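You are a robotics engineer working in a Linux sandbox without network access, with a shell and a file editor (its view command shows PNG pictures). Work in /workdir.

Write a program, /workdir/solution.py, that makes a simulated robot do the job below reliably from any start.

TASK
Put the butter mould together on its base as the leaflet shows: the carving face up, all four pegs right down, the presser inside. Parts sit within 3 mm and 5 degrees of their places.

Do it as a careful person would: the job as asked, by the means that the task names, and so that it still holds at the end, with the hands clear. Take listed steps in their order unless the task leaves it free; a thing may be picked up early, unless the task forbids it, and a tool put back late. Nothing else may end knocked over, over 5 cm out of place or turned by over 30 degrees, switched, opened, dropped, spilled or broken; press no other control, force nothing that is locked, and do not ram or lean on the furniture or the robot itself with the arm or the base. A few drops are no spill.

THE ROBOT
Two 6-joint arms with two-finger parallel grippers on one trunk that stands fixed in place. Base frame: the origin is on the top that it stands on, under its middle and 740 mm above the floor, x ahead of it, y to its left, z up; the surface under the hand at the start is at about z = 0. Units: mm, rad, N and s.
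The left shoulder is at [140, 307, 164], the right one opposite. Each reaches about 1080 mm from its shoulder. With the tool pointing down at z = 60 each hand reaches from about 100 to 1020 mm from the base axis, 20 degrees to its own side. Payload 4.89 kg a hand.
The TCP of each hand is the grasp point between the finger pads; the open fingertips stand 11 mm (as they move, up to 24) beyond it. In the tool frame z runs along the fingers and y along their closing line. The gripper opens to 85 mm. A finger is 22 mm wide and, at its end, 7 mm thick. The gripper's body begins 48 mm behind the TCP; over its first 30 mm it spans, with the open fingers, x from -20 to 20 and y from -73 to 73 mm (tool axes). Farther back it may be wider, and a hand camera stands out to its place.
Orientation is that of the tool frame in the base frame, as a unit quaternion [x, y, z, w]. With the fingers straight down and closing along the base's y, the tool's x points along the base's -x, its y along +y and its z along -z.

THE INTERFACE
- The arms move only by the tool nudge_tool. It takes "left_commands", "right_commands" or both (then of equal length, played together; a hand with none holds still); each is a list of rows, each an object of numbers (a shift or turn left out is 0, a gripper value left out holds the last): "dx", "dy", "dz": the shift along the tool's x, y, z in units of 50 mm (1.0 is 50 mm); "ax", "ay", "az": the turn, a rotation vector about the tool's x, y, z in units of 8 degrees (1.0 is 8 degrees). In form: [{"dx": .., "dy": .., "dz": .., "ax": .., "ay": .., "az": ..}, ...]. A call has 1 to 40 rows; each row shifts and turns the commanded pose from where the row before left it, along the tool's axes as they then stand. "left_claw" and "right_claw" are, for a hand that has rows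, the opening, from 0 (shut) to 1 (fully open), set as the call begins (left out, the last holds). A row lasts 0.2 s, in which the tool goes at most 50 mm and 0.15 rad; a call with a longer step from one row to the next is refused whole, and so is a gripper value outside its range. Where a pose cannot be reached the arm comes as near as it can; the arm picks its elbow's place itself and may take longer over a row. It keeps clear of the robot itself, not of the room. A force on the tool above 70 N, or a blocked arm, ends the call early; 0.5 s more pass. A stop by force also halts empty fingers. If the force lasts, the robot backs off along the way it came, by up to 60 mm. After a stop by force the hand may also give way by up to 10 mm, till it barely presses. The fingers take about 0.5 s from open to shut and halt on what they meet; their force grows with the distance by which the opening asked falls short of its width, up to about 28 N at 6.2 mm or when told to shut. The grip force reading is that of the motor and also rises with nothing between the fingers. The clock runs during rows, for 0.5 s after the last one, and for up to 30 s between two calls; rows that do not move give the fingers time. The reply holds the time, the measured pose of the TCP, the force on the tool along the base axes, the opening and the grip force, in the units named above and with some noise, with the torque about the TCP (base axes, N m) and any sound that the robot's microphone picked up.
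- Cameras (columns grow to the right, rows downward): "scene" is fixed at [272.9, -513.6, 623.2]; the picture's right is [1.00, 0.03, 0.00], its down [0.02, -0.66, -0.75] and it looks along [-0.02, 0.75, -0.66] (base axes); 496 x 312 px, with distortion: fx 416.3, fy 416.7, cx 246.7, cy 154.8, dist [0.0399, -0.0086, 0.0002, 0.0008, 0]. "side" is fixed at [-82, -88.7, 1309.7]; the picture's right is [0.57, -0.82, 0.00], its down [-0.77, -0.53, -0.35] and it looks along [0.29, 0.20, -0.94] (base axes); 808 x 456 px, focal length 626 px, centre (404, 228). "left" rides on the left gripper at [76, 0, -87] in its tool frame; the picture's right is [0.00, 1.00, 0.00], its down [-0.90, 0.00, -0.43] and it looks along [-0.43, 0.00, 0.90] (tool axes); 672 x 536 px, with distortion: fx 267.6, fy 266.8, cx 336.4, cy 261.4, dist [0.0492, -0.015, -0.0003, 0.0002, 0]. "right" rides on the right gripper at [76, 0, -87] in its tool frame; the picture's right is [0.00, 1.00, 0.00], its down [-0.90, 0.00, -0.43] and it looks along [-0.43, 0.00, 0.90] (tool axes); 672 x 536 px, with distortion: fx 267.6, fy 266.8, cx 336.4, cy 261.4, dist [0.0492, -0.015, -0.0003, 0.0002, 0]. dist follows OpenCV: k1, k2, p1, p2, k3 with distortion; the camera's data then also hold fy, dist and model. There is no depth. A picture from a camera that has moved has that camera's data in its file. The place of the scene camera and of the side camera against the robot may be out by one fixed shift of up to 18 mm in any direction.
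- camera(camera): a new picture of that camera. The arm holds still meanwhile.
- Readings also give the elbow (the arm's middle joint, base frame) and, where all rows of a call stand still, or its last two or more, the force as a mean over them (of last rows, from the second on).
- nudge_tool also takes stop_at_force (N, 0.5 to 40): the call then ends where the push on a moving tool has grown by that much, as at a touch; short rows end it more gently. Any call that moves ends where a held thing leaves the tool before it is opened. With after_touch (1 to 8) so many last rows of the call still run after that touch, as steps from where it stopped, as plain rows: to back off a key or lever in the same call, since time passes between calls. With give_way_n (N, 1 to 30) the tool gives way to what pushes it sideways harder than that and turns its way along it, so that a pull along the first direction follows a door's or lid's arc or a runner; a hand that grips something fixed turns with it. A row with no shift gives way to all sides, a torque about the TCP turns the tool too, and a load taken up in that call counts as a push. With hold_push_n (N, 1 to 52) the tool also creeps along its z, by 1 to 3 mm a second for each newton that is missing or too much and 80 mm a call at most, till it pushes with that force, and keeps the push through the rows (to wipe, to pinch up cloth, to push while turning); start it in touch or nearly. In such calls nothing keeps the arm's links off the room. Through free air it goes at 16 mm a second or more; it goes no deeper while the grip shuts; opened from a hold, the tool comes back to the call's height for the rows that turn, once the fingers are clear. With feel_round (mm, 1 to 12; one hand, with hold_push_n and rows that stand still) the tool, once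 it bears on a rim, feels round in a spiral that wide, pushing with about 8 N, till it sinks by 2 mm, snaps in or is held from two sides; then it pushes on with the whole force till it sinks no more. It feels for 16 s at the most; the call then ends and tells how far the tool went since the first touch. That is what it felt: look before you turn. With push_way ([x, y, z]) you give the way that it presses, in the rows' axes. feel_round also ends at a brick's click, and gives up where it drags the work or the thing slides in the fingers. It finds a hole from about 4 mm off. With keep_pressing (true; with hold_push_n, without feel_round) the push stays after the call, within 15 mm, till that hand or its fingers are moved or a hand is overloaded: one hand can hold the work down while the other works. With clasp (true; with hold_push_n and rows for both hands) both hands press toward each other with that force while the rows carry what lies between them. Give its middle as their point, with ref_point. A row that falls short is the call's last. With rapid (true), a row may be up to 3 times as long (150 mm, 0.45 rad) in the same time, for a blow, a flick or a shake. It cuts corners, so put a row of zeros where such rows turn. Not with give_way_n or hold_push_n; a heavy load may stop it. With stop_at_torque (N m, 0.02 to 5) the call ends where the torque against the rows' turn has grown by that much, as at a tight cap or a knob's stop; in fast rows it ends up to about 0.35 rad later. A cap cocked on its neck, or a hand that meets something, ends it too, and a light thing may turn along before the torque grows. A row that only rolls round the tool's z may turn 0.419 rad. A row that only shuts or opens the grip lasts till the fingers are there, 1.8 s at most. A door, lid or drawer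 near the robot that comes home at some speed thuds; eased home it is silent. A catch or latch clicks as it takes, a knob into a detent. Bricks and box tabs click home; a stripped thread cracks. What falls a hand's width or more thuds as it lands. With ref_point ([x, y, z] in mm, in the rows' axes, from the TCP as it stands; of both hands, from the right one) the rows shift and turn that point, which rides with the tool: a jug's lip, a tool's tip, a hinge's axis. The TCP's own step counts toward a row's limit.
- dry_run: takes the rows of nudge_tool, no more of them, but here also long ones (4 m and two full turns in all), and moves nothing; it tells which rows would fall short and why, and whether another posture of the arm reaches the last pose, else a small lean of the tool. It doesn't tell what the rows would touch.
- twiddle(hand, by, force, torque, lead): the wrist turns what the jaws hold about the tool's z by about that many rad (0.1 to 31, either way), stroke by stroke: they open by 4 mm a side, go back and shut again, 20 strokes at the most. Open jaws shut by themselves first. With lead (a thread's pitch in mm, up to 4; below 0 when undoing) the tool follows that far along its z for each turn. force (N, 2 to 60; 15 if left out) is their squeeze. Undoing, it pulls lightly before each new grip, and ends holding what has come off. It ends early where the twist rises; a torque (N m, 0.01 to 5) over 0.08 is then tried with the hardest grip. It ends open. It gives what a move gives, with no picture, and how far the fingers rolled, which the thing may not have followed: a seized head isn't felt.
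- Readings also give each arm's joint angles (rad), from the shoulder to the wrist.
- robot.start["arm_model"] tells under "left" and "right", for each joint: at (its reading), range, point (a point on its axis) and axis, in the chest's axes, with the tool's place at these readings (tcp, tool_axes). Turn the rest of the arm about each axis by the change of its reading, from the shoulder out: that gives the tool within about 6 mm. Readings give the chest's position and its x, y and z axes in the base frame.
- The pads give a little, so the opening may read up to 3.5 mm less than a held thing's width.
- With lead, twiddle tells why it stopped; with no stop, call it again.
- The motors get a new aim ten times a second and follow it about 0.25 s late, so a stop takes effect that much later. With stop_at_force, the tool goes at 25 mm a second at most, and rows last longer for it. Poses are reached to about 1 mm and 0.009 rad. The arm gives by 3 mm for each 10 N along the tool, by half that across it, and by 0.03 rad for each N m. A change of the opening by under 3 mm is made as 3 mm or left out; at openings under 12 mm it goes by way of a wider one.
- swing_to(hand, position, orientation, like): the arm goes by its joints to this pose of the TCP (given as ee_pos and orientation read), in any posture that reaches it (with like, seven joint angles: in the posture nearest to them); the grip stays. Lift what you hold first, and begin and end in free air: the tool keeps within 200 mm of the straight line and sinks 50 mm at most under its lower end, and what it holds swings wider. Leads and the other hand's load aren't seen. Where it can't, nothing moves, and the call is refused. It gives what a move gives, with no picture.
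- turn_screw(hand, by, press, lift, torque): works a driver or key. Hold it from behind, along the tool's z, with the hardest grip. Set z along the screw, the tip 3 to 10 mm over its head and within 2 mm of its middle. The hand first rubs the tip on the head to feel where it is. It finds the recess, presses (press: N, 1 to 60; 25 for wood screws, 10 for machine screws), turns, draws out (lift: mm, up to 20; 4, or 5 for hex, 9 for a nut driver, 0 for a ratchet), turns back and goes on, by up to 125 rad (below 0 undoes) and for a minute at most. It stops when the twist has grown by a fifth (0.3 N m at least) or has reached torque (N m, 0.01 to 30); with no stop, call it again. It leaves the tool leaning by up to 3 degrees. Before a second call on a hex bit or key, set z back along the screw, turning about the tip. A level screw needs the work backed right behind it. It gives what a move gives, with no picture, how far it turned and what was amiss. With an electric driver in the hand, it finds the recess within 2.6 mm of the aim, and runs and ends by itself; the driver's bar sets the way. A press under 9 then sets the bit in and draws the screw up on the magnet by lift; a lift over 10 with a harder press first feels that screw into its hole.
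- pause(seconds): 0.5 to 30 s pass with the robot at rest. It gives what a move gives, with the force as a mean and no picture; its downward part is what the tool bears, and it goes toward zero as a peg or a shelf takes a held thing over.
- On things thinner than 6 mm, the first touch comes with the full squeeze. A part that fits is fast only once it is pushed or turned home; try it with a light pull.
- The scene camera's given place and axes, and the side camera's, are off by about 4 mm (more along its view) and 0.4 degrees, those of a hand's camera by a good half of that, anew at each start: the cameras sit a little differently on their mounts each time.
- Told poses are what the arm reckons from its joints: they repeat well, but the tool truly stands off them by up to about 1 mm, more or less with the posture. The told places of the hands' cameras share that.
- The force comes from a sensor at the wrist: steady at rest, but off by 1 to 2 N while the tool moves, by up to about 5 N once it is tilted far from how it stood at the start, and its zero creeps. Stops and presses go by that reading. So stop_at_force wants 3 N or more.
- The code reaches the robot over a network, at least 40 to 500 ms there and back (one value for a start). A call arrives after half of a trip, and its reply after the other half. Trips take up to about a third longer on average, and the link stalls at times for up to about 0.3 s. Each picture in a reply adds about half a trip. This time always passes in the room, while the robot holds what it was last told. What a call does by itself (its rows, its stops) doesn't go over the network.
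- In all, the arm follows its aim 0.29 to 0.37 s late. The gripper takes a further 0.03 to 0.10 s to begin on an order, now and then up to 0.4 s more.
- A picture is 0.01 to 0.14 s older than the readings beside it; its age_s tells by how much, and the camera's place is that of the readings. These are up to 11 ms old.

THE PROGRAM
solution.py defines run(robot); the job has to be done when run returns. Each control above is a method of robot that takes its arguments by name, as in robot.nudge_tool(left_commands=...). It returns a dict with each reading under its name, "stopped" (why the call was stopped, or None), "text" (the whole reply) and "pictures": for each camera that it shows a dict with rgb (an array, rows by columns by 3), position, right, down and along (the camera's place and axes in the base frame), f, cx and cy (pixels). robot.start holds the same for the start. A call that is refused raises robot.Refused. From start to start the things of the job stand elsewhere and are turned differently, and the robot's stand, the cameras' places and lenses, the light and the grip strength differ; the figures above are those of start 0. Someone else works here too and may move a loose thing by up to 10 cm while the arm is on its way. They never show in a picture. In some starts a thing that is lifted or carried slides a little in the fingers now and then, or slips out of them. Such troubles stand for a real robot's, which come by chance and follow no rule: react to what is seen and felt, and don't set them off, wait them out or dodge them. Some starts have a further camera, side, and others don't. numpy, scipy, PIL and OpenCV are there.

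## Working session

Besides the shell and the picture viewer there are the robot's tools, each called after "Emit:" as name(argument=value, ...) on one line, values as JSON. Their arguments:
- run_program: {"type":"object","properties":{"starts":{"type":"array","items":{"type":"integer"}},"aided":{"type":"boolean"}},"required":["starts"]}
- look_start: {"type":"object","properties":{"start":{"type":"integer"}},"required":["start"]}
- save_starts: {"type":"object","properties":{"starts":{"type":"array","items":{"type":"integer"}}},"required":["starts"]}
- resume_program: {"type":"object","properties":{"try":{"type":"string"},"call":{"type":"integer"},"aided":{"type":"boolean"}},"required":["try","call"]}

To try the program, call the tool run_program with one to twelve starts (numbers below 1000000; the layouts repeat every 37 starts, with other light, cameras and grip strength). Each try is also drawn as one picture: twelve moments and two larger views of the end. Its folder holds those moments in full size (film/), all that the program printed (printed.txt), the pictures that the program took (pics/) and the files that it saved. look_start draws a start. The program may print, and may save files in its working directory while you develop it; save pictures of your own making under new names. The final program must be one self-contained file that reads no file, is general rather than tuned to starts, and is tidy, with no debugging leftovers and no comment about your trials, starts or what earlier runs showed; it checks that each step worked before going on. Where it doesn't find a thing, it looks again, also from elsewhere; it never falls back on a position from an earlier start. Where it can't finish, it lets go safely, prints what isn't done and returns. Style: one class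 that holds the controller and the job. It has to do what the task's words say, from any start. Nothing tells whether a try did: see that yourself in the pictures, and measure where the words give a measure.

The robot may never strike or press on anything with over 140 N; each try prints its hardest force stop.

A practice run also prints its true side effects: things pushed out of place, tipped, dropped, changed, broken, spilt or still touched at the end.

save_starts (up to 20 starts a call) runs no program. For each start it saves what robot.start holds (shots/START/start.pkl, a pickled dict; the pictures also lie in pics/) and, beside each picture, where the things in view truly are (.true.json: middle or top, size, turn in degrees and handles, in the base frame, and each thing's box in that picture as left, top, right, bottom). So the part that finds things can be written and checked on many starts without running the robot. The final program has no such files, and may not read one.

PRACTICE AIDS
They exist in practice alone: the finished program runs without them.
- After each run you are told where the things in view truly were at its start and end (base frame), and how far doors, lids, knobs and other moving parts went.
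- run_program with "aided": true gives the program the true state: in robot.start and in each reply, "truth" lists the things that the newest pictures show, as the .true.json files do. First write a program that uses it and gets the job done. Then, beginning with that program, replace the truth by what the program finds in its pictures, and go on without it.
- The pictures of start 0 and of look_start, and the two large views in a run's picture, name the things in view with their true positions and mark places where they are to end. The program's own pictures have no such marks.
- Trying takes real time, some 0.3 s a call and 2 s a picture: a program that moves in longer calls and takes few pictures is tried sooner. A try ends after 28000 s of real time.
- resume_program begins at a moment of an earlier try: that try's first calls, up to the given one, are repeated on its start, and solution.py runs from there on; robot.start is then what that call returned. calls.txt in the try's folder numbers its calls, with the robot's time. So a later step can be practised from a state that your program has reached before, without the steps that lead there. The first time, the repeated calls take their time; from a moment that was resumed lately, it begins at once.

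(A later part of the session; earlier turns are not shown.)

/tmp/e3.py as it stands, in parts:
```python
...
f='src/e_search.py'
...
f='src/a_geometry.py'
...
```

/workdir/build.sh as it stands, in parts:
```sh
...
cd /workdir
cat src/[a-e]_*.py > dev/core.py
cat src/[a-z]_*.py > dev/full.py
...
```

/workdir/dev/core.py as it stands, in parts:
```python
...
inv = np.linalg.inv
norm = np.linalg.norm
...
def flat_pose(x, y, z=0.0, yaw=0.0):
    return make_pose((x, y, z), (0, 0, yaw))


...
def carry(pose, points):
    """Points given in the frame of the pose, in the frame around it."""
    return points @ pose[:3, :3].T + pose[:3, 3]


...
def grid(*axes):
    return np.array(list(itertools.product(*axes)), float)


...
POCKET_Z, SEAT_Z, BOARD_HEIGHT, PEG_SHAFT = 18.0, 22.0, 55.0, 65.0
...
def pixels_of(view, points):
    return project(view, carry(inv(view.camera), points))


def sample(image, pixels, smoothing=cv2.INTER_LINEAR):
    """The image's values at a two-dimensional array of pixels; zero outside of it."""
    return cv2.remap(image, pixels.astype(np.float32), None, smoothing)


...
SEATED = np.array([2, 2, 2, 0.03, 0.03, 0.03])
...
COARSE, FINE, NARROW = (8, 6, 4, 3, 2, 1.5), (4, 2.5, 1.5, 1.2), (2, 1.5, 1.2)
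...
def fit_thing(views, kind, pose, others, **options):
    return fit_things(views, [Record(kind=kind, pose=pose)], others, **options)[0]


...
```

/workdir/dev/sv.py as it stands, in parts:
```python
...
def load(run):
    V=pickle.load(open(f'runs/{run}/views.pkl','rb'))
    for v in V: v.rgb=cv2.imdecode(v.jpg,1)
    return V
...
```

View /workdir/a.jpg

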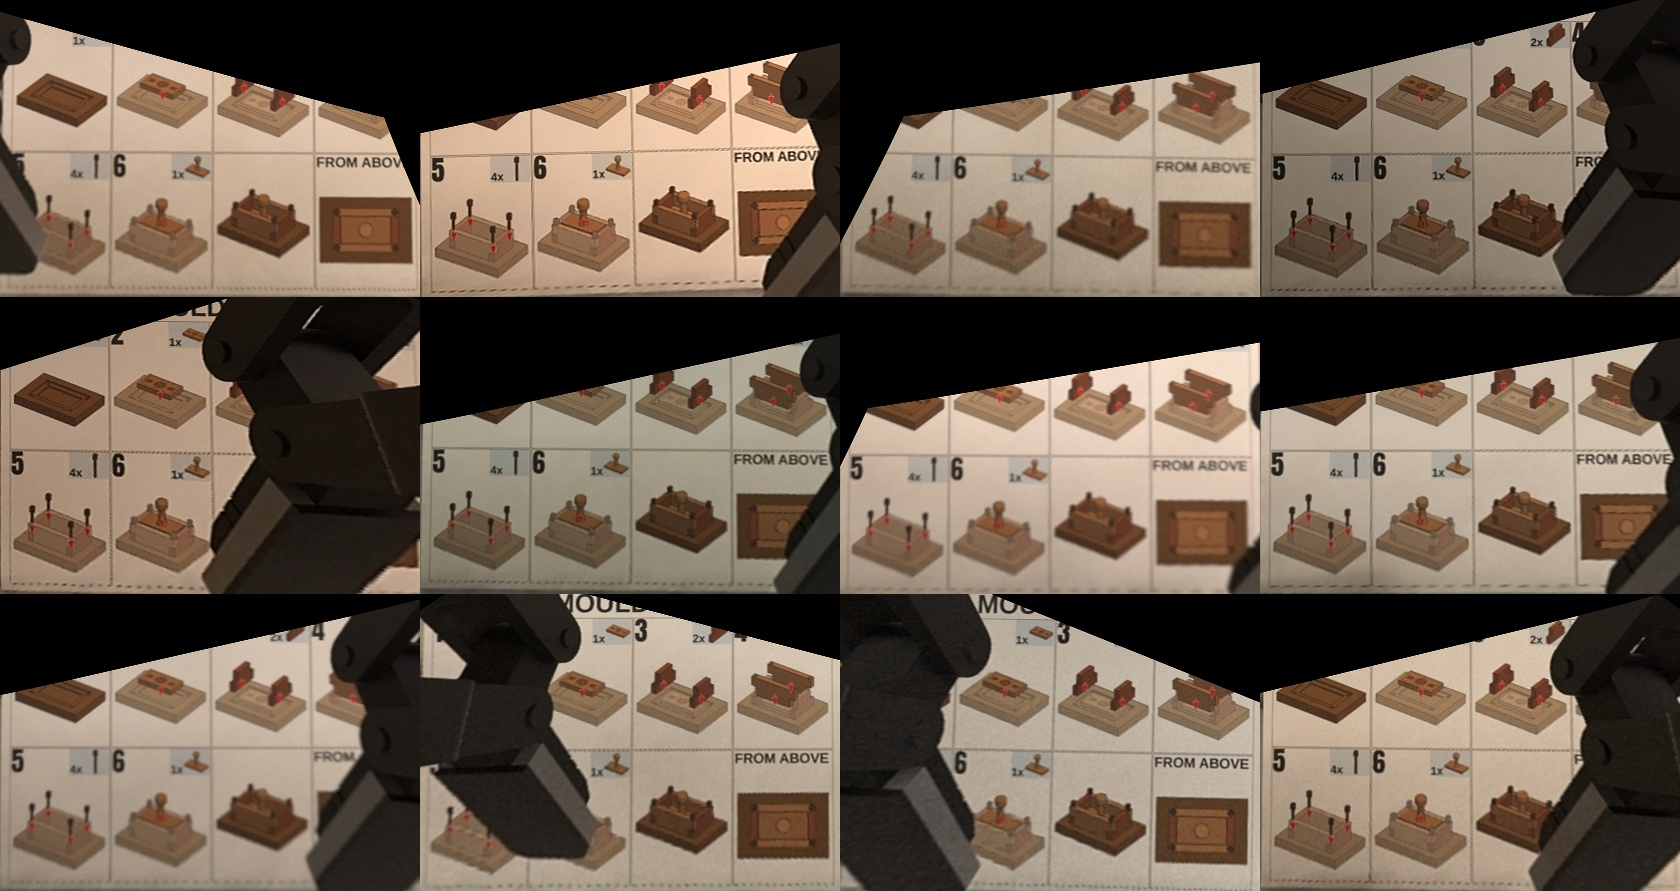

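Emit:
run_program(starts=[2001,2002,2003,2004,2005,2006,2007,2008,2009,2010,2011,2012])

```text
start 2001: the program ran to its end; ended at 666 s after 307 calls; force stops 0; side effects: none; picture: runs/053_start2001/film.png
truly, at the start (base frame, mm): mould base middle [378.0, 166.0, 13.0], turned 168.0 degrees; carved plate middle [285.0, 429.0, 7.0], turned -131.0 degrees; end board middle [307.0, 4.0, 28.0], turned 122.0 degrees; side board middle [170.0, 241.0, 28.0], turned 151.0 degrees; end board middle [356.0, -105.0, 28.0], turned -79.0 degrees; side board middle [454.0, 345.0, 28.0], turned -36.0 degrees; corner peg middle [457.0, 27.0, 49.0], turned -78.0 degrees; corner peg middle [467.0, -22.0, 49.0], turned -78.0 degrees; corner peg middle [478.0, -70.0, 49.0], turned -78.0 degrees; corner peg middle [489.0, -119.0, 49.0], turned -78.0 degrees; butter presser middle [210.0, -165.0, 42.0], turned -38.0 degrees; leaflet middle [644.0, 251.0, 133.0], turned -90.0 degrees; buttermilk basin middle [650.0, -310.0, 43.0], turned -90.0 degrees; peg block middle [473.0, -46.0, 18.0], turned -78.0 degrees
truly, at the end (base frame, mm): mould base middle [379.0, 167.0, 13.0], turned 168.0 degrees; carved plate middle [379.0, 167.0, 25.0], turned 168.0 degrees; end board middle [441.0, 153.0, 50.0], turned 78.0 degrees; side board middle [371.0, 129.0, 50.0], turned 168.0 degrees; end board middle [317.0, 180.0, 50.0], turned -102.0 degrees; side board middle [386.0, 204.0, 50.0], turned 167.0 degrees; corner peg middle [432.0, 116.0, 53.0], turned -13.0 degrees; corner peg middle [448.0, 190.0, 53.0], turned -102.0 degrees; corner peg middle [309.0, 143.0, 53.0], turned -12.0 degrees; corner peg middle [325.0, 218.0, 53.0], turned -102.0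 degrees; butter presser middle [379.0, 167.0, 74.0], turned 167.0 degrees
The mould is put together.

start 2002: the program ran to its end; ended at 640 s after 307 calls; force stops 0; side effects: none; picture: runs/053_start2002/film.png
truly, at the start (base frame, mm): mould base middle [316.0, 160.0, 13.0], turned -168.0 degrees; carved plate middle [43.0, 245.0, 7.0], turned 63.0 degrees; end board middle [115.0, 101.0, 28.0], turned 35.0 degrees; side board middle [298.0, 333.0, 28.0], turned 118.0 degrees; end board middle [268.0, -26.0, 28.0], turned 73.0 degrees; side board middle [322.0, 465.0, 28.0], turned 176.0 degrees; corner peg middle [408.0, 10.0, 49.0], turned -97.0 degrees; corner peg middle [402.0, -40.0, 49.0], turned -97.0 degrees; corner peg middle [396.0, -89.0, 49.0], turned -97.0 degrees; corner peg middle [391.0, -139.0, 49.0], turned -97.0 degrees; butter presser middle [86.0, -115.0, 42.0], turned 4.0 degrees; leaflet middle [581.0, 127.0, 133.0], turned -89.0 degrees; buttermilk basin middle [600.0, -310.0, 43.0], turned -90.0 degrees; peg block middle [399.0, -65.0, 18.0], turned -97.0 degrees; butter paddle middle [480.0, 624.0, 7.0], turned 93.0 degrees
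truly, at the end (base frame, mm): mould base middle [316.0, 161.0, 13.0], turned -168.0 degrees; carved plate middle [316.0, 161.0, 25.0], turned 12.0 degrees; end board middle [254.0, 148.0, 50.0], turned 102.0 degrees; side board middle [308.0, 198.0, 50.0], turned -168.0 degrees; end board middle [378.0, 174.0, 50.0], turned 102.0 degrees; side board middle [324.0, 124.0, 50.0], turned 12.0 degrees; corner peg middle [386.0, 137.0, 53.0], turned -168.0 degrees; corner peg middle [246.0, 186.0, 53.0], turned -79.0 degrees; corner peg middle [370.0, 211.0, 53.0], turned -169.0 degrees; corner peg middle [263.0, 111.0, 53.0], turned -168.0 degrees; butter presser middle [316.0, 161.0, 74.0], turned 12.0 degrees
The mould is put together.

start 2003: the program ran to its end; ended at 670 s after 303 calls; force stops 0; side effects: none; picture: runs/053_start2003/film.png
truly, at the start (base frame, mm): mould base middle [413.0, 155.0, 13.0], turned -1.0 degrees; carved plate middle [217.0, 333.0, 7.0], turned 2.0 degrees; end board middle [257.0, 84.0, 28.0], turned 118.0 degrees; side board middle [264.0, 437.0, 28.0], turned 143.0 degrees; end board middle [229.0, 233.0, 28.0], turned -141.0 degrees; side board middle [516.0, 434.0, 28.0], turned 99.0 degrees; corner peg middle [446.0, 28.0, 49.0], turned -86.0 degrees; corner peg middle [449.0, -22.0, 49.0], turned -86.0 degrees; corner peg middle [453.0, -71.0, 49.0], turned -86.0 degrees; corner peg middle [456.0, -121.0, 49.0], turned -86.0 degrees; butter presser middle [304.0, -101.0, 42.0], turned 55.0 degrees; leaflet middle [659.0, 151.0, 133.0], turned -92.0 degrees; peg block middle [451.0, -47.0, 18.0], turned -86.0 degrees; butter paddle middle [530.0, 624.0, 7.0], turned 93.0 degrees; buttermilk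 basin middle [650.0, -310.0, 43.0], turned -90.0 degrees
truly, at the end (base frame, mm): mould base middle [414.0, 156.0, 13.0], turned -2.0 degrees; carved plate middle [414.0, 156.0, 25.0], turned -2.0 degrees; end board middle [351.0, 157.0, 50.0], turned 89.0 degrees; side board middle [414.0, 117.0, 50.0], turned 178.0 degrees; end board middle [478.0, 154.0, 50.0], turned -92.0 degrees; side board middle [416.0, 194.0, 50.0], turned -1.0 degrees; corner peg middle [350.0, 119.0, 53.0], turned -93.0 degrees; corner peg middle [352.0, 195.0, 53.0], turned -58.0 degrees; corner peg middle [479.0, 192.0, 53.0], turned -2.0 degrees; corner peg middle [476.0, 115.0, 53.0], turned -61.0 degrees; butter presser middle [414.0, 156.0, 74.0], turned -2.0 degrees
The mould is put together.

start 2004: the program ran to its end; ended at 682 s after 321 calls; force stops 0; side effects: none; picture: runs/053_start2004/film.png
truly, at the start (base frame, mm): mould base middle [203.0, 138.0, 13.0], turned -171.0 degrees; carved plate middle [221.0, 344.0, 7.0], turned 116.0 degrees; end board middle [387.0, 157.0, 28.0], turned 29.0 degrees; side board middle [486.0, 226.0, 28.0], turned 95.0 degrees; end board middle [497.0, -111.0, 28.0], turned 66.0 degrees; side board middle [412.0, 474.0, 28.0], turned 3.0 degrees; corner peg middle [410.0, 25.0, 49.0], turned -90.0 degrees; corner peg middle [410.0, -25.0, 49.0], turned -90.0 degrees; corner peg middle [410.0, -75.0, 49.0], turned -90.0 degrees; corner peg middle [410.0, -125.0, 49.0], turned -90.0 degrees; butter presser middle [252.0, -50.0, 42.0], turned 150.0 degrees; buttermilk basin middle [650.0, -310.0, 43.0], turned -90.0 degrees; peg block middle [410.0, -50.0, 18.0], turned -90.0 degrees; leaflet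 middle [656.0, 100.0, 133.0], turned -92.0 degrees; butter paddle middle [530.0, 624.0, 7.0], turned 93.0 degrees
truly, at the end (base frame, mm): mould base middle [202.0, 138.0, 13.0], turned -171.0 degrees; carved plate middle [202.0, 138.0, 25.0], turned -171.0 degrees; end board middle [264.0, 148.0, 50.0], turned 100.0 degrees; side board middle [208.0, 101.0, 50.0], turned 9.0 degrees; end board middle [139.0, 128.0, 50.0], turned 99.0 degrees; side board middle [195.0, 176.0, 50.0], turned 9.0 degrees; corner peg middle [146.0, 91.0, 53.0], turned -81.0 degrees; corner peg middle [257.0, 185.0, 53.0], turned -50.0 degrees; corner peg middle [270.0, 110.0, 53.0], turned 9.0 degrees; corner peg middle [133.0, 166.0, 53.0], turned -170.0 degrees; butter presser middle [203.0, 138.0, 74.0], turned -171.0 degrees
the peg isn't seen to sit right
The mould is put together.

start 2005: the program ran to its end; ended at 697 s after 302 calls; force stops 0; side effects: none; picture: runs/053_start2005/film.png
truly, at the start (base frame, mm): mould base middle [298.0, 0.0, 13.0], turned -91.0 degrees; carved plate middle [89.0, 217.0, 7.0], turned 111.0 degrees; end board middle [84.0, -125.0, 28.0], turned 2.0 degrees; side board middle [327.0, 225.0, 28.0], turned -94.0 degrees; end board middle [139.0, 28.0, 28.0], turned -107.0 degrees; side board middle [480.0, 148.0, 28.0], turned 104.0 degrees; corner peg middle [360.0, -167.0, 49.0], turned -78.0 degrees; corner peg middle [371.0, -216.0, 49.0], turned -78.0 degrees; corner peg middle [381.0, -265.0, 49.0], turned -78.0 degrees; corner peg middle [392.0, -314.0, 49.0], turned -78.0 degrees; butter presser middle [200.0, -404.0, 42.0], turned -106.0 degrees; buttermilk basin middle [650.0, -510.0, 43.0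], turned -90.0 degrees; peg block middle [376.0, -240.0, 18.0], turned -78.0 degrees; leaflet middle [660.0, 89.0, 133.0], turned -89.0 degrees; chicory canister middle [690.0, -830.0, 67.0], turned -82.0 degrees
truly, at the end (base frame, mm): mould base middle [298.0, 0.0, 13.0], turned -91.0 degrees; carved plate middle [298.0, 1.0, 25.0], turned 89.0 degrees; end board middle [297.0, -63.0, 50.0], turned -1.0 degrees; side board middle [260.0, 0.0, 50.0], turned -91.0 degrees; end board middle [299.0, 63.0, 50.0], turned 179.0 degrees; side board middle [336.0, 0.0, 50.0], turned 89.0 degrees; corner peg middle [259.0, -62.0, 53.0], turned -151.0 degrees; corner peg middle [261.0, 63.0, 53.0], turned -91.0 degrees; corner peg middle [336.0, -63.0, 53.0], turned 6.0 degrees; corner peg middle [337.0, 63.0, 53.0], turned 179.0 degrees; butter presser middle [298.0, 1.0, 74.0], turned -91.0 degrees
The mould is put together.

start 2006: the program ran to its end; ended at 717 s after 330 calls; force stops 0; side effects: none; picture: runs/053_start2006/film.png
truly, at the start (base frame, mm): mould base middle [203.0, 134.0, 13.0], turned -17.0 degrees; carved plate middle [455.0, 164.0, 7.0], turned 93.0 degrees; end board middle [550.0, -205.0, 28.0], turned 21.0 degrees; side board middle [210.0, 332.0, 28.0], turned 69.0 degrees; end board middle [285.0, -32.0, 28.0], turned -107.0 degrees; side board middle [406.0, 435.0, 28.0], turned -134.0 degrees; corner peg middle [400.0, -8.0, 49.0], turned -92.0 degrees; corner peg middle [398.0, -58.0, 49.0], turned -92.0 degrees; corner peg middle [397.0, -108.0, 49.0], turned -92.0 degrees; corner peg middle [396.0, -158.0, 49.0], turned -92.0 degrees; butter presser middle [320.0, -251.0, 42.0], turned 174.0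 degrees; leaflet middle [624.0, 85.0, 133.0], turned -88.0 degrees; buttermilk basin middle [650.0, -360.0, 43.0], turned -90.0 degrees; peg block middle [398.0, -83.0, 18.0], turned -92.0 degrees
truly, at the end (base frame, mm): mould base middle [203.0, 134.0, 13.0], turned -17.0 degrees; carved plate middle [203.0, 134.0, 25.0], turned 163.0 degrees; end board middle [142.0, 153.0, 50.0], turned 73.0 degrees; side board middle [214.0, 170.0, 50.0], turned 163.0 degrees; end board middle [263.0, 115.0, 50.0], turned -107.0 degrees; side board middle [191.0, 98.0, 50.0], turned 163.0 degrees; corner peg middle [131.0, 116.0, 53.0], turned -108.0 degrees; corner peg middle [274.0, 152.0, 53.0], turned -137.0 degrees; corner peg middle [154.0, 189.0, 53.0], turned -107.0 degrees; corner peg middle [252.0, 79.0, 53.0], turned -108.0 degrees; butter presser middle [204.0, 133.0, 74.0], turned 163.0 degrees
the plate slipped out of the right hand
The mould is put together.

start 2007: the program ran to its end; ended at 729 s after 333 calls; force stops 0; side effects: none; picture: runs/053_start2007/film.png
truly, at the start (base frame, mm): mould base middle [393.0, 211.0, 13.0], turned -170.0 degrees; carved plate middle [446.0, 382.0, 7.0], turned 0.0 degrees; end board middle [480.0, -124.0, 28.0], turned 91.0 degrees; side board middle [67.0, 201.0, 28.0], turned 105.0 degrees; end board middle [253.0, -60.0, 28.0], turned -123.0 degrees; side board middle [187.0, 215.0, 28.0], turned 69.0 degrees; corner peg middle [424.0, -5.0, 49.0], turned -91.0 degrees; corner peg middle [423.0, -55.0, 49.0], turned -91.0 degrees; corner peg middle [421.0, -105.0, 49.0], turned -91.0 degrees; corner peg middle [420.0, -155.0, 49.0], turned -91.0 degrees; butter presser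 middle [209.0, -204.0, 42.0], turned 64.0 degrees; leaflet middle [638.0, 162.0, 133.0], turned -93.0 degrees; buttermilk basin middle [650.0, -310.0, 43.0], turned -90.0 degrees; peg block middle [422.0, -80.0, 18.0], turned -91.0 degrees
truly, at the end (base frame, mm): mould base middle [393.0, 212.0, 13.0], turned -169.0 degrees; carved plate middle [393.0, 212.0, 25.0], turned 11.0 degrees; end board middle [331.0, 200.0, 50.0], turned 100.0 degrees; side board middle [386.0, 249.0, 50.0], turned 11.0 degrees; end board middle [455.0, 224.0, 50.0], turned -80.0 degrees; side board middle [399.0, 174.0, 50.0], turned 11.0 degrees; corner peg middle [338.0, 162.0, 53.0], turned -80.0 degrees; corner peg middle [324.0, 238.0, 53.0], turned -62.0 degrees; corner peg middle [461.0, 186.0, 53.0], turned -169.0 degrees; corner peg middle [448.0, 261.0, 53.0], turned -79.0 degrees; butter presser middle [394.0, 212.0, 74.0], turned 11.0 degrees
the end board slipped out of the left hand
the presser isn't seen to sit right
The mould is put together.

start 2008: the program ran to its end; ended at 603 s after 304 calls; force stops 0; side effects: none; picture: runs/053_start2008/film.png
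truly, at the start (base frame, mm): mould base middle [273.0, 165.0, 13.0], turned 13.0 degrees; carved plate middle [348.0, 398.0, 7.0], turned -64.0 degrees; end board middle [170.0, -109.0, 28.0], turned -142.0 degrees; side board middle [399.0, 295.0, 28.0], turned -174.0 degrees; end board middle [459.0, 111.0, 28.0], turned -41.0 degrees; side board middle [478.0, 480.0, 28.0], turned 123.0 degrees; corner peg middle [421.0, -3.0, 49.0], turned -85.0 degrees; corner peg middle [425.0, -52.0, 49.0], turned -85.0 degrees; corner peg middle [429.0, -102.0, 49.0], turned -85.0 degrees; corner peg middle [433.0, -152.0, 49.0], turned -85.0 degrees; butter presser middle [299.0, -194.0, 42.0], turned -6.0 degrees; leaflet middle [654.0, 177.0, 133.0], turned -89.0 degrees; buttermilk basin middle [650.0, -310.0, 43.0], turned -90.0 degrees; peg block middle [427.0, -77.0, 18.0], turned -85.0 degrees; butter paddle middle [530.0, 624.0, 7.0], turned 93.0 degrees
truly, at the end (base frame, mm): mould base middle [274.0, 166.0, 13.0], turned 13.0 degrees; carved plate middle [274.0, 166.0, 25.0], turned -167.0 degrees; end board middle [212.0, 152.0, 50.0], turned -78.0 degrees; side board middle [266.0, 204.0, 50.0], turned -167.0 degrees; end board middle [335.0, 181.0, 50.0], turned -77.0 degrees; side board middle [282.0, 129.0, 50.0], turned 13.0 degrees; corner peg middle [221.0, 115.0, 53.0], turned -77.0 degrees; corner peg middle [204.0, 190.0, 53.0], turned -78.0 degrees; corner peg middle [327.0, 217.0, 53.0], turned -167.0 degrees; corner peg middle [343.0, 144.0, 53.0], turned -167.0 degrees; butter presser middle [275.0, 167.0, 74.0], turned 13.0 degrees
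The mould is put together.

start 2009: the program ran to its end; ended at 695 s after 301 calls; force stops 0; side effects: none; picture: runs/053_start2009/film.png
truly, at the start (base frame, mm): mould base middle [166.0, -199.0, 13.0], turned -161.0 degrees; carved plate middle [232.0, 47.0, 7.0], turned 171.0 degrees; end board middle [418.0, -6.0, 28.0], turned -78.0 degrees; side board middle [346.0, -75.0, 28.0], turned -67.0 degrees; end board middle [580.0, -422.0, 28.0], turned -74.0 degrees; side board middle [379.0, 106.0, 28.0], turned 5.0 degrees; corner peg middle [436.0, -200.0, 49.0], turned -80.0 degrees; corner peg middle [444.0, -250.0, 49.0], turned -80.0 degrees; corner peg middle [452.0, -299.0, 49.0], turned -80.0 degrees; corner peg middle [461.0, -348.0, 49.0], turned -80.0 degrees; butter presser middle [221.0, -441.0, 42.0], turned 118.0 degrees; buttermilk basin middle [650.0, -610.0, 43.0], turned -90.0 degrees; leaflet middle [628.0, -123.0, 133.0], turned -89.0 degrees; peg block middle [448.0, -274.0, 18.0], turned -80.0 degrees
truly, at the end (base frame, mm): mould base middle [166.0, -199.0, 13.0], turned -161.0 degrees; carved plate middle [166.0, -199.0, 25.0], turned -161.0 degrees; end board middle [225.0, -179.0, 50.0], turned -71.0 degrees; side board middle [153.0, -163.0, 50.0], turned -161.0 degrees; end board middle [106.0, -220.0, 50.0], turned -71.0 degrees; side board middle [178.0, -235.0, 50.0], turned 19.0 degrees; corner peg middle [238.0, -215.0, 53.0], turned -161.0 degrees; corner peg middle [118.0, -256.0, 53.0], turned 109.0 degrees; corner peg middle [212.0, -143.0, 53.0], turned -160.0 degrees; corner peg middle [94.0, -184.0, 53.0], turned -130.0 degrees; butter presser middle [166.0, -199.0, 74.0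], turned -161.0 degrees
The mould is put together.

start 2010: the program ran to its end; ended at 646 s after 301 calls; force stops 0; side effects: none; picture: runs/053_start2010/film.png
truly, at the start (base frame, mm): mould base middle [223.0, 104.0, 13.0], turned 165.0 degrees; carved plate middle [433.0, 260.0, 7.0], turned 83.0 degrees; end board middle [478.0, 167.0, 28.0], turned 8.0 degrees; side board middle [395.0, 428.0, 28.0], turned -79.0 degrees; end board middle [307.0, -348.0, 28.0], turned 139.0 degrees; side board middle [204.0, 398.0, 28.0], turned 102.0 degrees; corner peg middle [458.0, -1.0, 49.0], turned -78.0 degrees; corner peg middle [469.0, -50.0, 49.0], turned -78.0 degrees; corner peg middle [479.0, -99.0, 49.0], turned -78.0 degrees; corner peg middle [489.0, -148.0, 49.0], turned -78.0 degrees; butter presser middle [248.0, -110.0, 42.0], turned -21.0 degrees; leaflet middle [662.0, 43.0, 133.0], turned -89.0 degrees; buttermilk basin middle [650.0, -360.0, 43.0], turned -90.0 degrees; peg block middle [474.0, -74.0, 18.0], turned -78.0 degrees
truly, at the end (base frame, mm): mould base middle [222.0, 104.0, 13.0], turned 166.0 degrees; carved plate middle [222.0, 104.0, 25.0], turned 165.0 degrees; end board middle [284.0, 88.0, 50.0], turned 76.0 degrees; side board middle [212.0, 67.0, 50.0], turned 166.0 degrees; end board middle [161.0, 120.0, 50.0], turned -104.0 degrees; side board middle [232.0, 141.0, 50.0], turned 166.0 degrees; corner peg middle [151.0, 83.0, 53.0], turned -104.0 degrees; corner peg middle [170.0, 156.0, 53.0], turned -103.0 degrees; corner peg middle [274.0, 52.0, 53.0], turned 76.0 degrees; corner peg middle [293.0, 125.0, 53.0], turned -74.0 degrees; butter presser middle [223.0, 103.0, 74.0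], turned -14.0 degrees
The mould is put together.

start 2011: the program ran to its end; ended at 615 s after 305 calls; force stops 0; side effects: none; picture: runs/053_start2011/film.png
truly, at the start (base frame, mm): mould base middle [232.0, 106.0, 13.0], turned 178.0 degrees; carved plate middle [174.0, 260.0, 7.0], turned -141.0 degrees; end board middle [479.0, -82.0, 28.0], turned 94.0 degrees; side board middle [317.0, 304.0, 28.0], turned -92.0 degrees; end board middle [342.0, -228.0, 28.0], turned 96.0 degrees; side board middle [450.0, 144.0, 28.0], turned 27.0 degrees; corner peg middle [400.0, -40.0, 49.0], turned -91.0 degrees; corner peg middle [399.0, -90.0, 49.0], turned -91.0 degrees; corner peg middle [398.0, -140.0, 49.0], turned -91.0 degrees; corner peg middle [397.0, -190.0, 49.0], turned -91.0 degrees; butter presser middle [236.0, -198.0, 42.0], turned 70.0 degrees; leaflet middle [659.0, 98.0, 133.0], turned -90.0 degrees; buttermilk basin middle [650.0, -410.0, 43.0], turned -90.0 degrees; peg block middle [398.0, -115.0, 18.0], turned -91.0 degrees; chicory canister middle [690.0, -730.0, 67.0], turned -82.0 degrees
truly, at the end (base frame, mm): mould base middle [233.0, 107.0, 13.0], turned 178.0 degrees; carved plate middle [233.0, 107.0, 25.0], turned 178.0 degrees; end board middle [296.0, 105.0, 50.0], turned 87.0 degrees; side board middle [235.0, 145.0, 50.0], turned 178.0 degrees; end board middle [170.0, 110.0, 50.0], turned 87.0 degrees; side board middle [231.0, 69.0, 50.0], turned -2.0 degrees; corner peg middle [168.0, 71.0, 53.0], turned -62.0 degrees; corner peg middle [172.0, 147.0, 53.0], turned -92.0 degrees; corner peg middle [298.0, 142.0, 53.0], turned -92.0 degrees; corner peg middle [294.0, 66.0, 53.0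], turned -62.0 degrees; butter presser middle [233.0, 107.0, 74.0], turned -2.0 degrees
The mould is put together.

start 2012: the program ran to its end; ended at 675 s after 311 calls; force stops 0; side effects: none; picture: runs/053_start2012/film.png
truly, at the start (base frame, mm): mould base middle [205.0, 170.0, 13.0], turned -90.0 degrees; carved plate middle [168.0, -9.0, 7.0], turned 16.0 degrees; end board middle [383.0, 30.0, 28.0], turned -85.0 degrees; side board middle [305.0, 153.0, 28.0], turned -93.0 degrees; end board middle [339.0, 273.0, 28.0], turned -36.0 degrees; side board middle [250.0, 517.0, 28.0], turned 109.0 degrees; corner peg middle [278.0, 23.0, 49.0], turned -91.0 degrees; corner peg middle [276.0, -27.0, 49.0], turned -91.0 degrees; corner peg middle [275.0, -77.0, 49.0], turned -91.0 degrees; corner peg middle [274.0, -127.0, 49.0], turned -91.0 degrees; butter presser middle [144.0, -245.0, 42.0], turned 20.0 degrees; buttermilk basin middle [550.0, -310.0, 43.0], turned -90.0 degrees; leaflet middle [544.0, 243.0, 133.0], turned -89.0 degrees; butter paddle middle [430.0, 624.0, 7.0], turned 93.0 degrees; peg block middle [276.0, -52.0, 18.0], turned -91.0 degrees
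truly, at the end (base frame, mm): mould base middle [205.0, 169.0, 13.0], turned -90.0 degrees; carved plate middle [205.0, 169.0, 25.0], turned -90.0 degrees; end board middle [205.0, 232.0, 50.0], turned 1.0 degrees; side board middle [243.0, 169.0, 50.0], turned -89.0 degrees; end board middle [206.0, 106.0, 50.0], turned -180.0 degrees; side board middle [167.0, 169.0, 50.0], turned -90.0 degrees; corner peg middle [168.0, 106.0, 53.0], turned -179.0 degrees; corner peg middle [244.0, 106.0, 53.0], turned -179.0 degrees; corner peg middle [243.0, 232.0, 53.0], turned 1.0 degrees; corner peg middle [167.0, 232.0, 53.0], turned -58.0 degrees; butter presser middle [205.0, 169.0, 74.0], turned 91.0 degrees
The mould is put together.
```

```bash
cd /workdir && ls runs/053_start2006 runs/053_start2006/film; ls runs/053_start2006/pics | head -5; ls runs/053_start2006/pics | wc -l; ls runs/053_start2006/pics | tail -4; f=$(ls runs/053_start2006/pics/*.json 2>/dev/null | tail -1); [ -n "$f" ] && cat $f
```

```text
runs/053_start2006:
calls.txt
film
film.png
pics
printed.txt
solution.py

runs/053_start2006/film:
00_0s.png
01_32s.png
02_65s.png
03_106s.png
04_148s.png
05_185s.png
06_245s.png
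07_307s.png
08_383s.png
09_480s.png
10_594s.png
11_717s.png
000_left.json
000_left.png
000_right.json
000_right.png
000_scene.json
206
370_left.json
370_left.png
372_left.json
372_left.png
{"position": [275.9, 273.6, 296.8], "right": [0.7496, 0.6619, -0.0006], "down": [0.5966, -0.6753, 0.4335], "along": [0.2865, -0.3253, -0.9012], "f": 267.6, "cx": 336.4, "cy": 261.4, "fy": 266.8, "dist": [0.0492, -0.015, -0.0003, 0.0002, 0], "model": "radial", "age_s": 0.084}
```

```bash
cd /workdir && cat > dev/t73.py <<'E'
import sys,json,glob,os
exec(open('dev/core.py').read())
B={2001:(379,167,168),2002:(316,161,-168),2003:(414,156,-2),2004:(202,138,-171),2005:(298,0,-91),2006:(203,134,-17),2007:(393,212,-169),2008:(274,166,13),2009:(166,-199,-161),2010:(222,104,166),2011:(233,107,178),2012:(205,169,-90)}
def view(f):
    j=json.load(open(f)); T=np.eye(4); T[:3,:3]=np.c_[j['right'],j['down'],j['along']]; T[:3,3]=j['position']
    return Record(camera=T,focal=np.array([j['f'],j['fy']]),centre=np.array([j['cx'],j['cy']])-.5,dist=j['dist'],f=f)
rows=[]
for s,(x,y,a) in B.items():
    base=flat_pose(x,y,0,np.radians(a))
    V=[view(f) for f in sorted(glob.glob(f'runs/053_start{s}/pics/*.json')) if 'left' in f or 'right' in f]
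    # plate: the picture in the first half that shows the rosette best on the seated plate
    g=grid(np.arange(50,-50,-.5),np.arange(-80,80,.5),[32])[:,[1,0,2]]
    P=carry(base,g).reshape(200,320,3)
    best=None
    for v in V[len(V)//5:len(V)*3//4]:
        eye=carry(inv(base),v.camera[:3,3])
        px=pixels_of(v,P)
        if norm(eye)>330 or px[100,160,1]>330 or px[100,160,1]<40 or not 60<px[100,160,0]<610: continue
        v.rgb=cv2.imread(v.f[:-4]+'png'); v.image=v.rgb[...,::-1].astype(np.float32); v.free=np.ones(v.rgb.shape[:2],np.float32); v.contrast=0.03*np.median(v.image[:300])+1
        fit=fit_thing([v],'carving',base@flat_pose(0,0,POCKET_Z),[],spreads=SEATED,reaches=FINE)
        if best is None or fit.agreement>best[0]: best=(fit.agreement,v,px)
    t1=sample(best[1].rgb,best[2],cv2.INTER_CUBIC); cv2.putText(t1,f'{s} {os.path.basename(best[1].f)[:3]}',(2,14),0,.5,(255,255,255))
    near=[v for v in V[-18:] if norm(v.camera[:3,3]-base[:3,3])<380]
    v=near[-1]; c=pixels_of(v,np.array([x,y,50.])).astype(int); im=cv2.imread(v.f[:-4]+'png')
    t2=cv2.resize(cv2.getRectSubPix(im,(192,160),(float(c[0]),float(c[1]))),(240,200),interpolation=cv2.INTER_CUBIC)
    rows.append(np.hstack([t1,t2]))
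cv2.imwrite('a.jpg',np.vstack([np.hstack(rows[i:i+3]) for i in (0,3,6,9)]))
E
python dev/t73.py
```

```text
Traceback (most recent call last):
  File "/workdir/dev/t73.py", line 20, in <module>
    fit=fit_thing([v],'carving',base@flat_pose(0,0,POCKET_Z),[],spreads=SEATED,reaches=FINE)
  File "<string>", line 738, in fit_thing
  File "<string>", line 713, in fit_things
AttributeError: 'types.SimpleNamespace' object has no attribute 'hand'
```

View /workdir/a.jpg

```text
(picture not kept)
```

```bash
cd /workdir && sed -i "s/dist=j\['dist'\],f=f)/dist=j['dist'],f=f,hand='left')/" dev/t73.py && python dev/t73.py && echo ok
```

```text
ok
```

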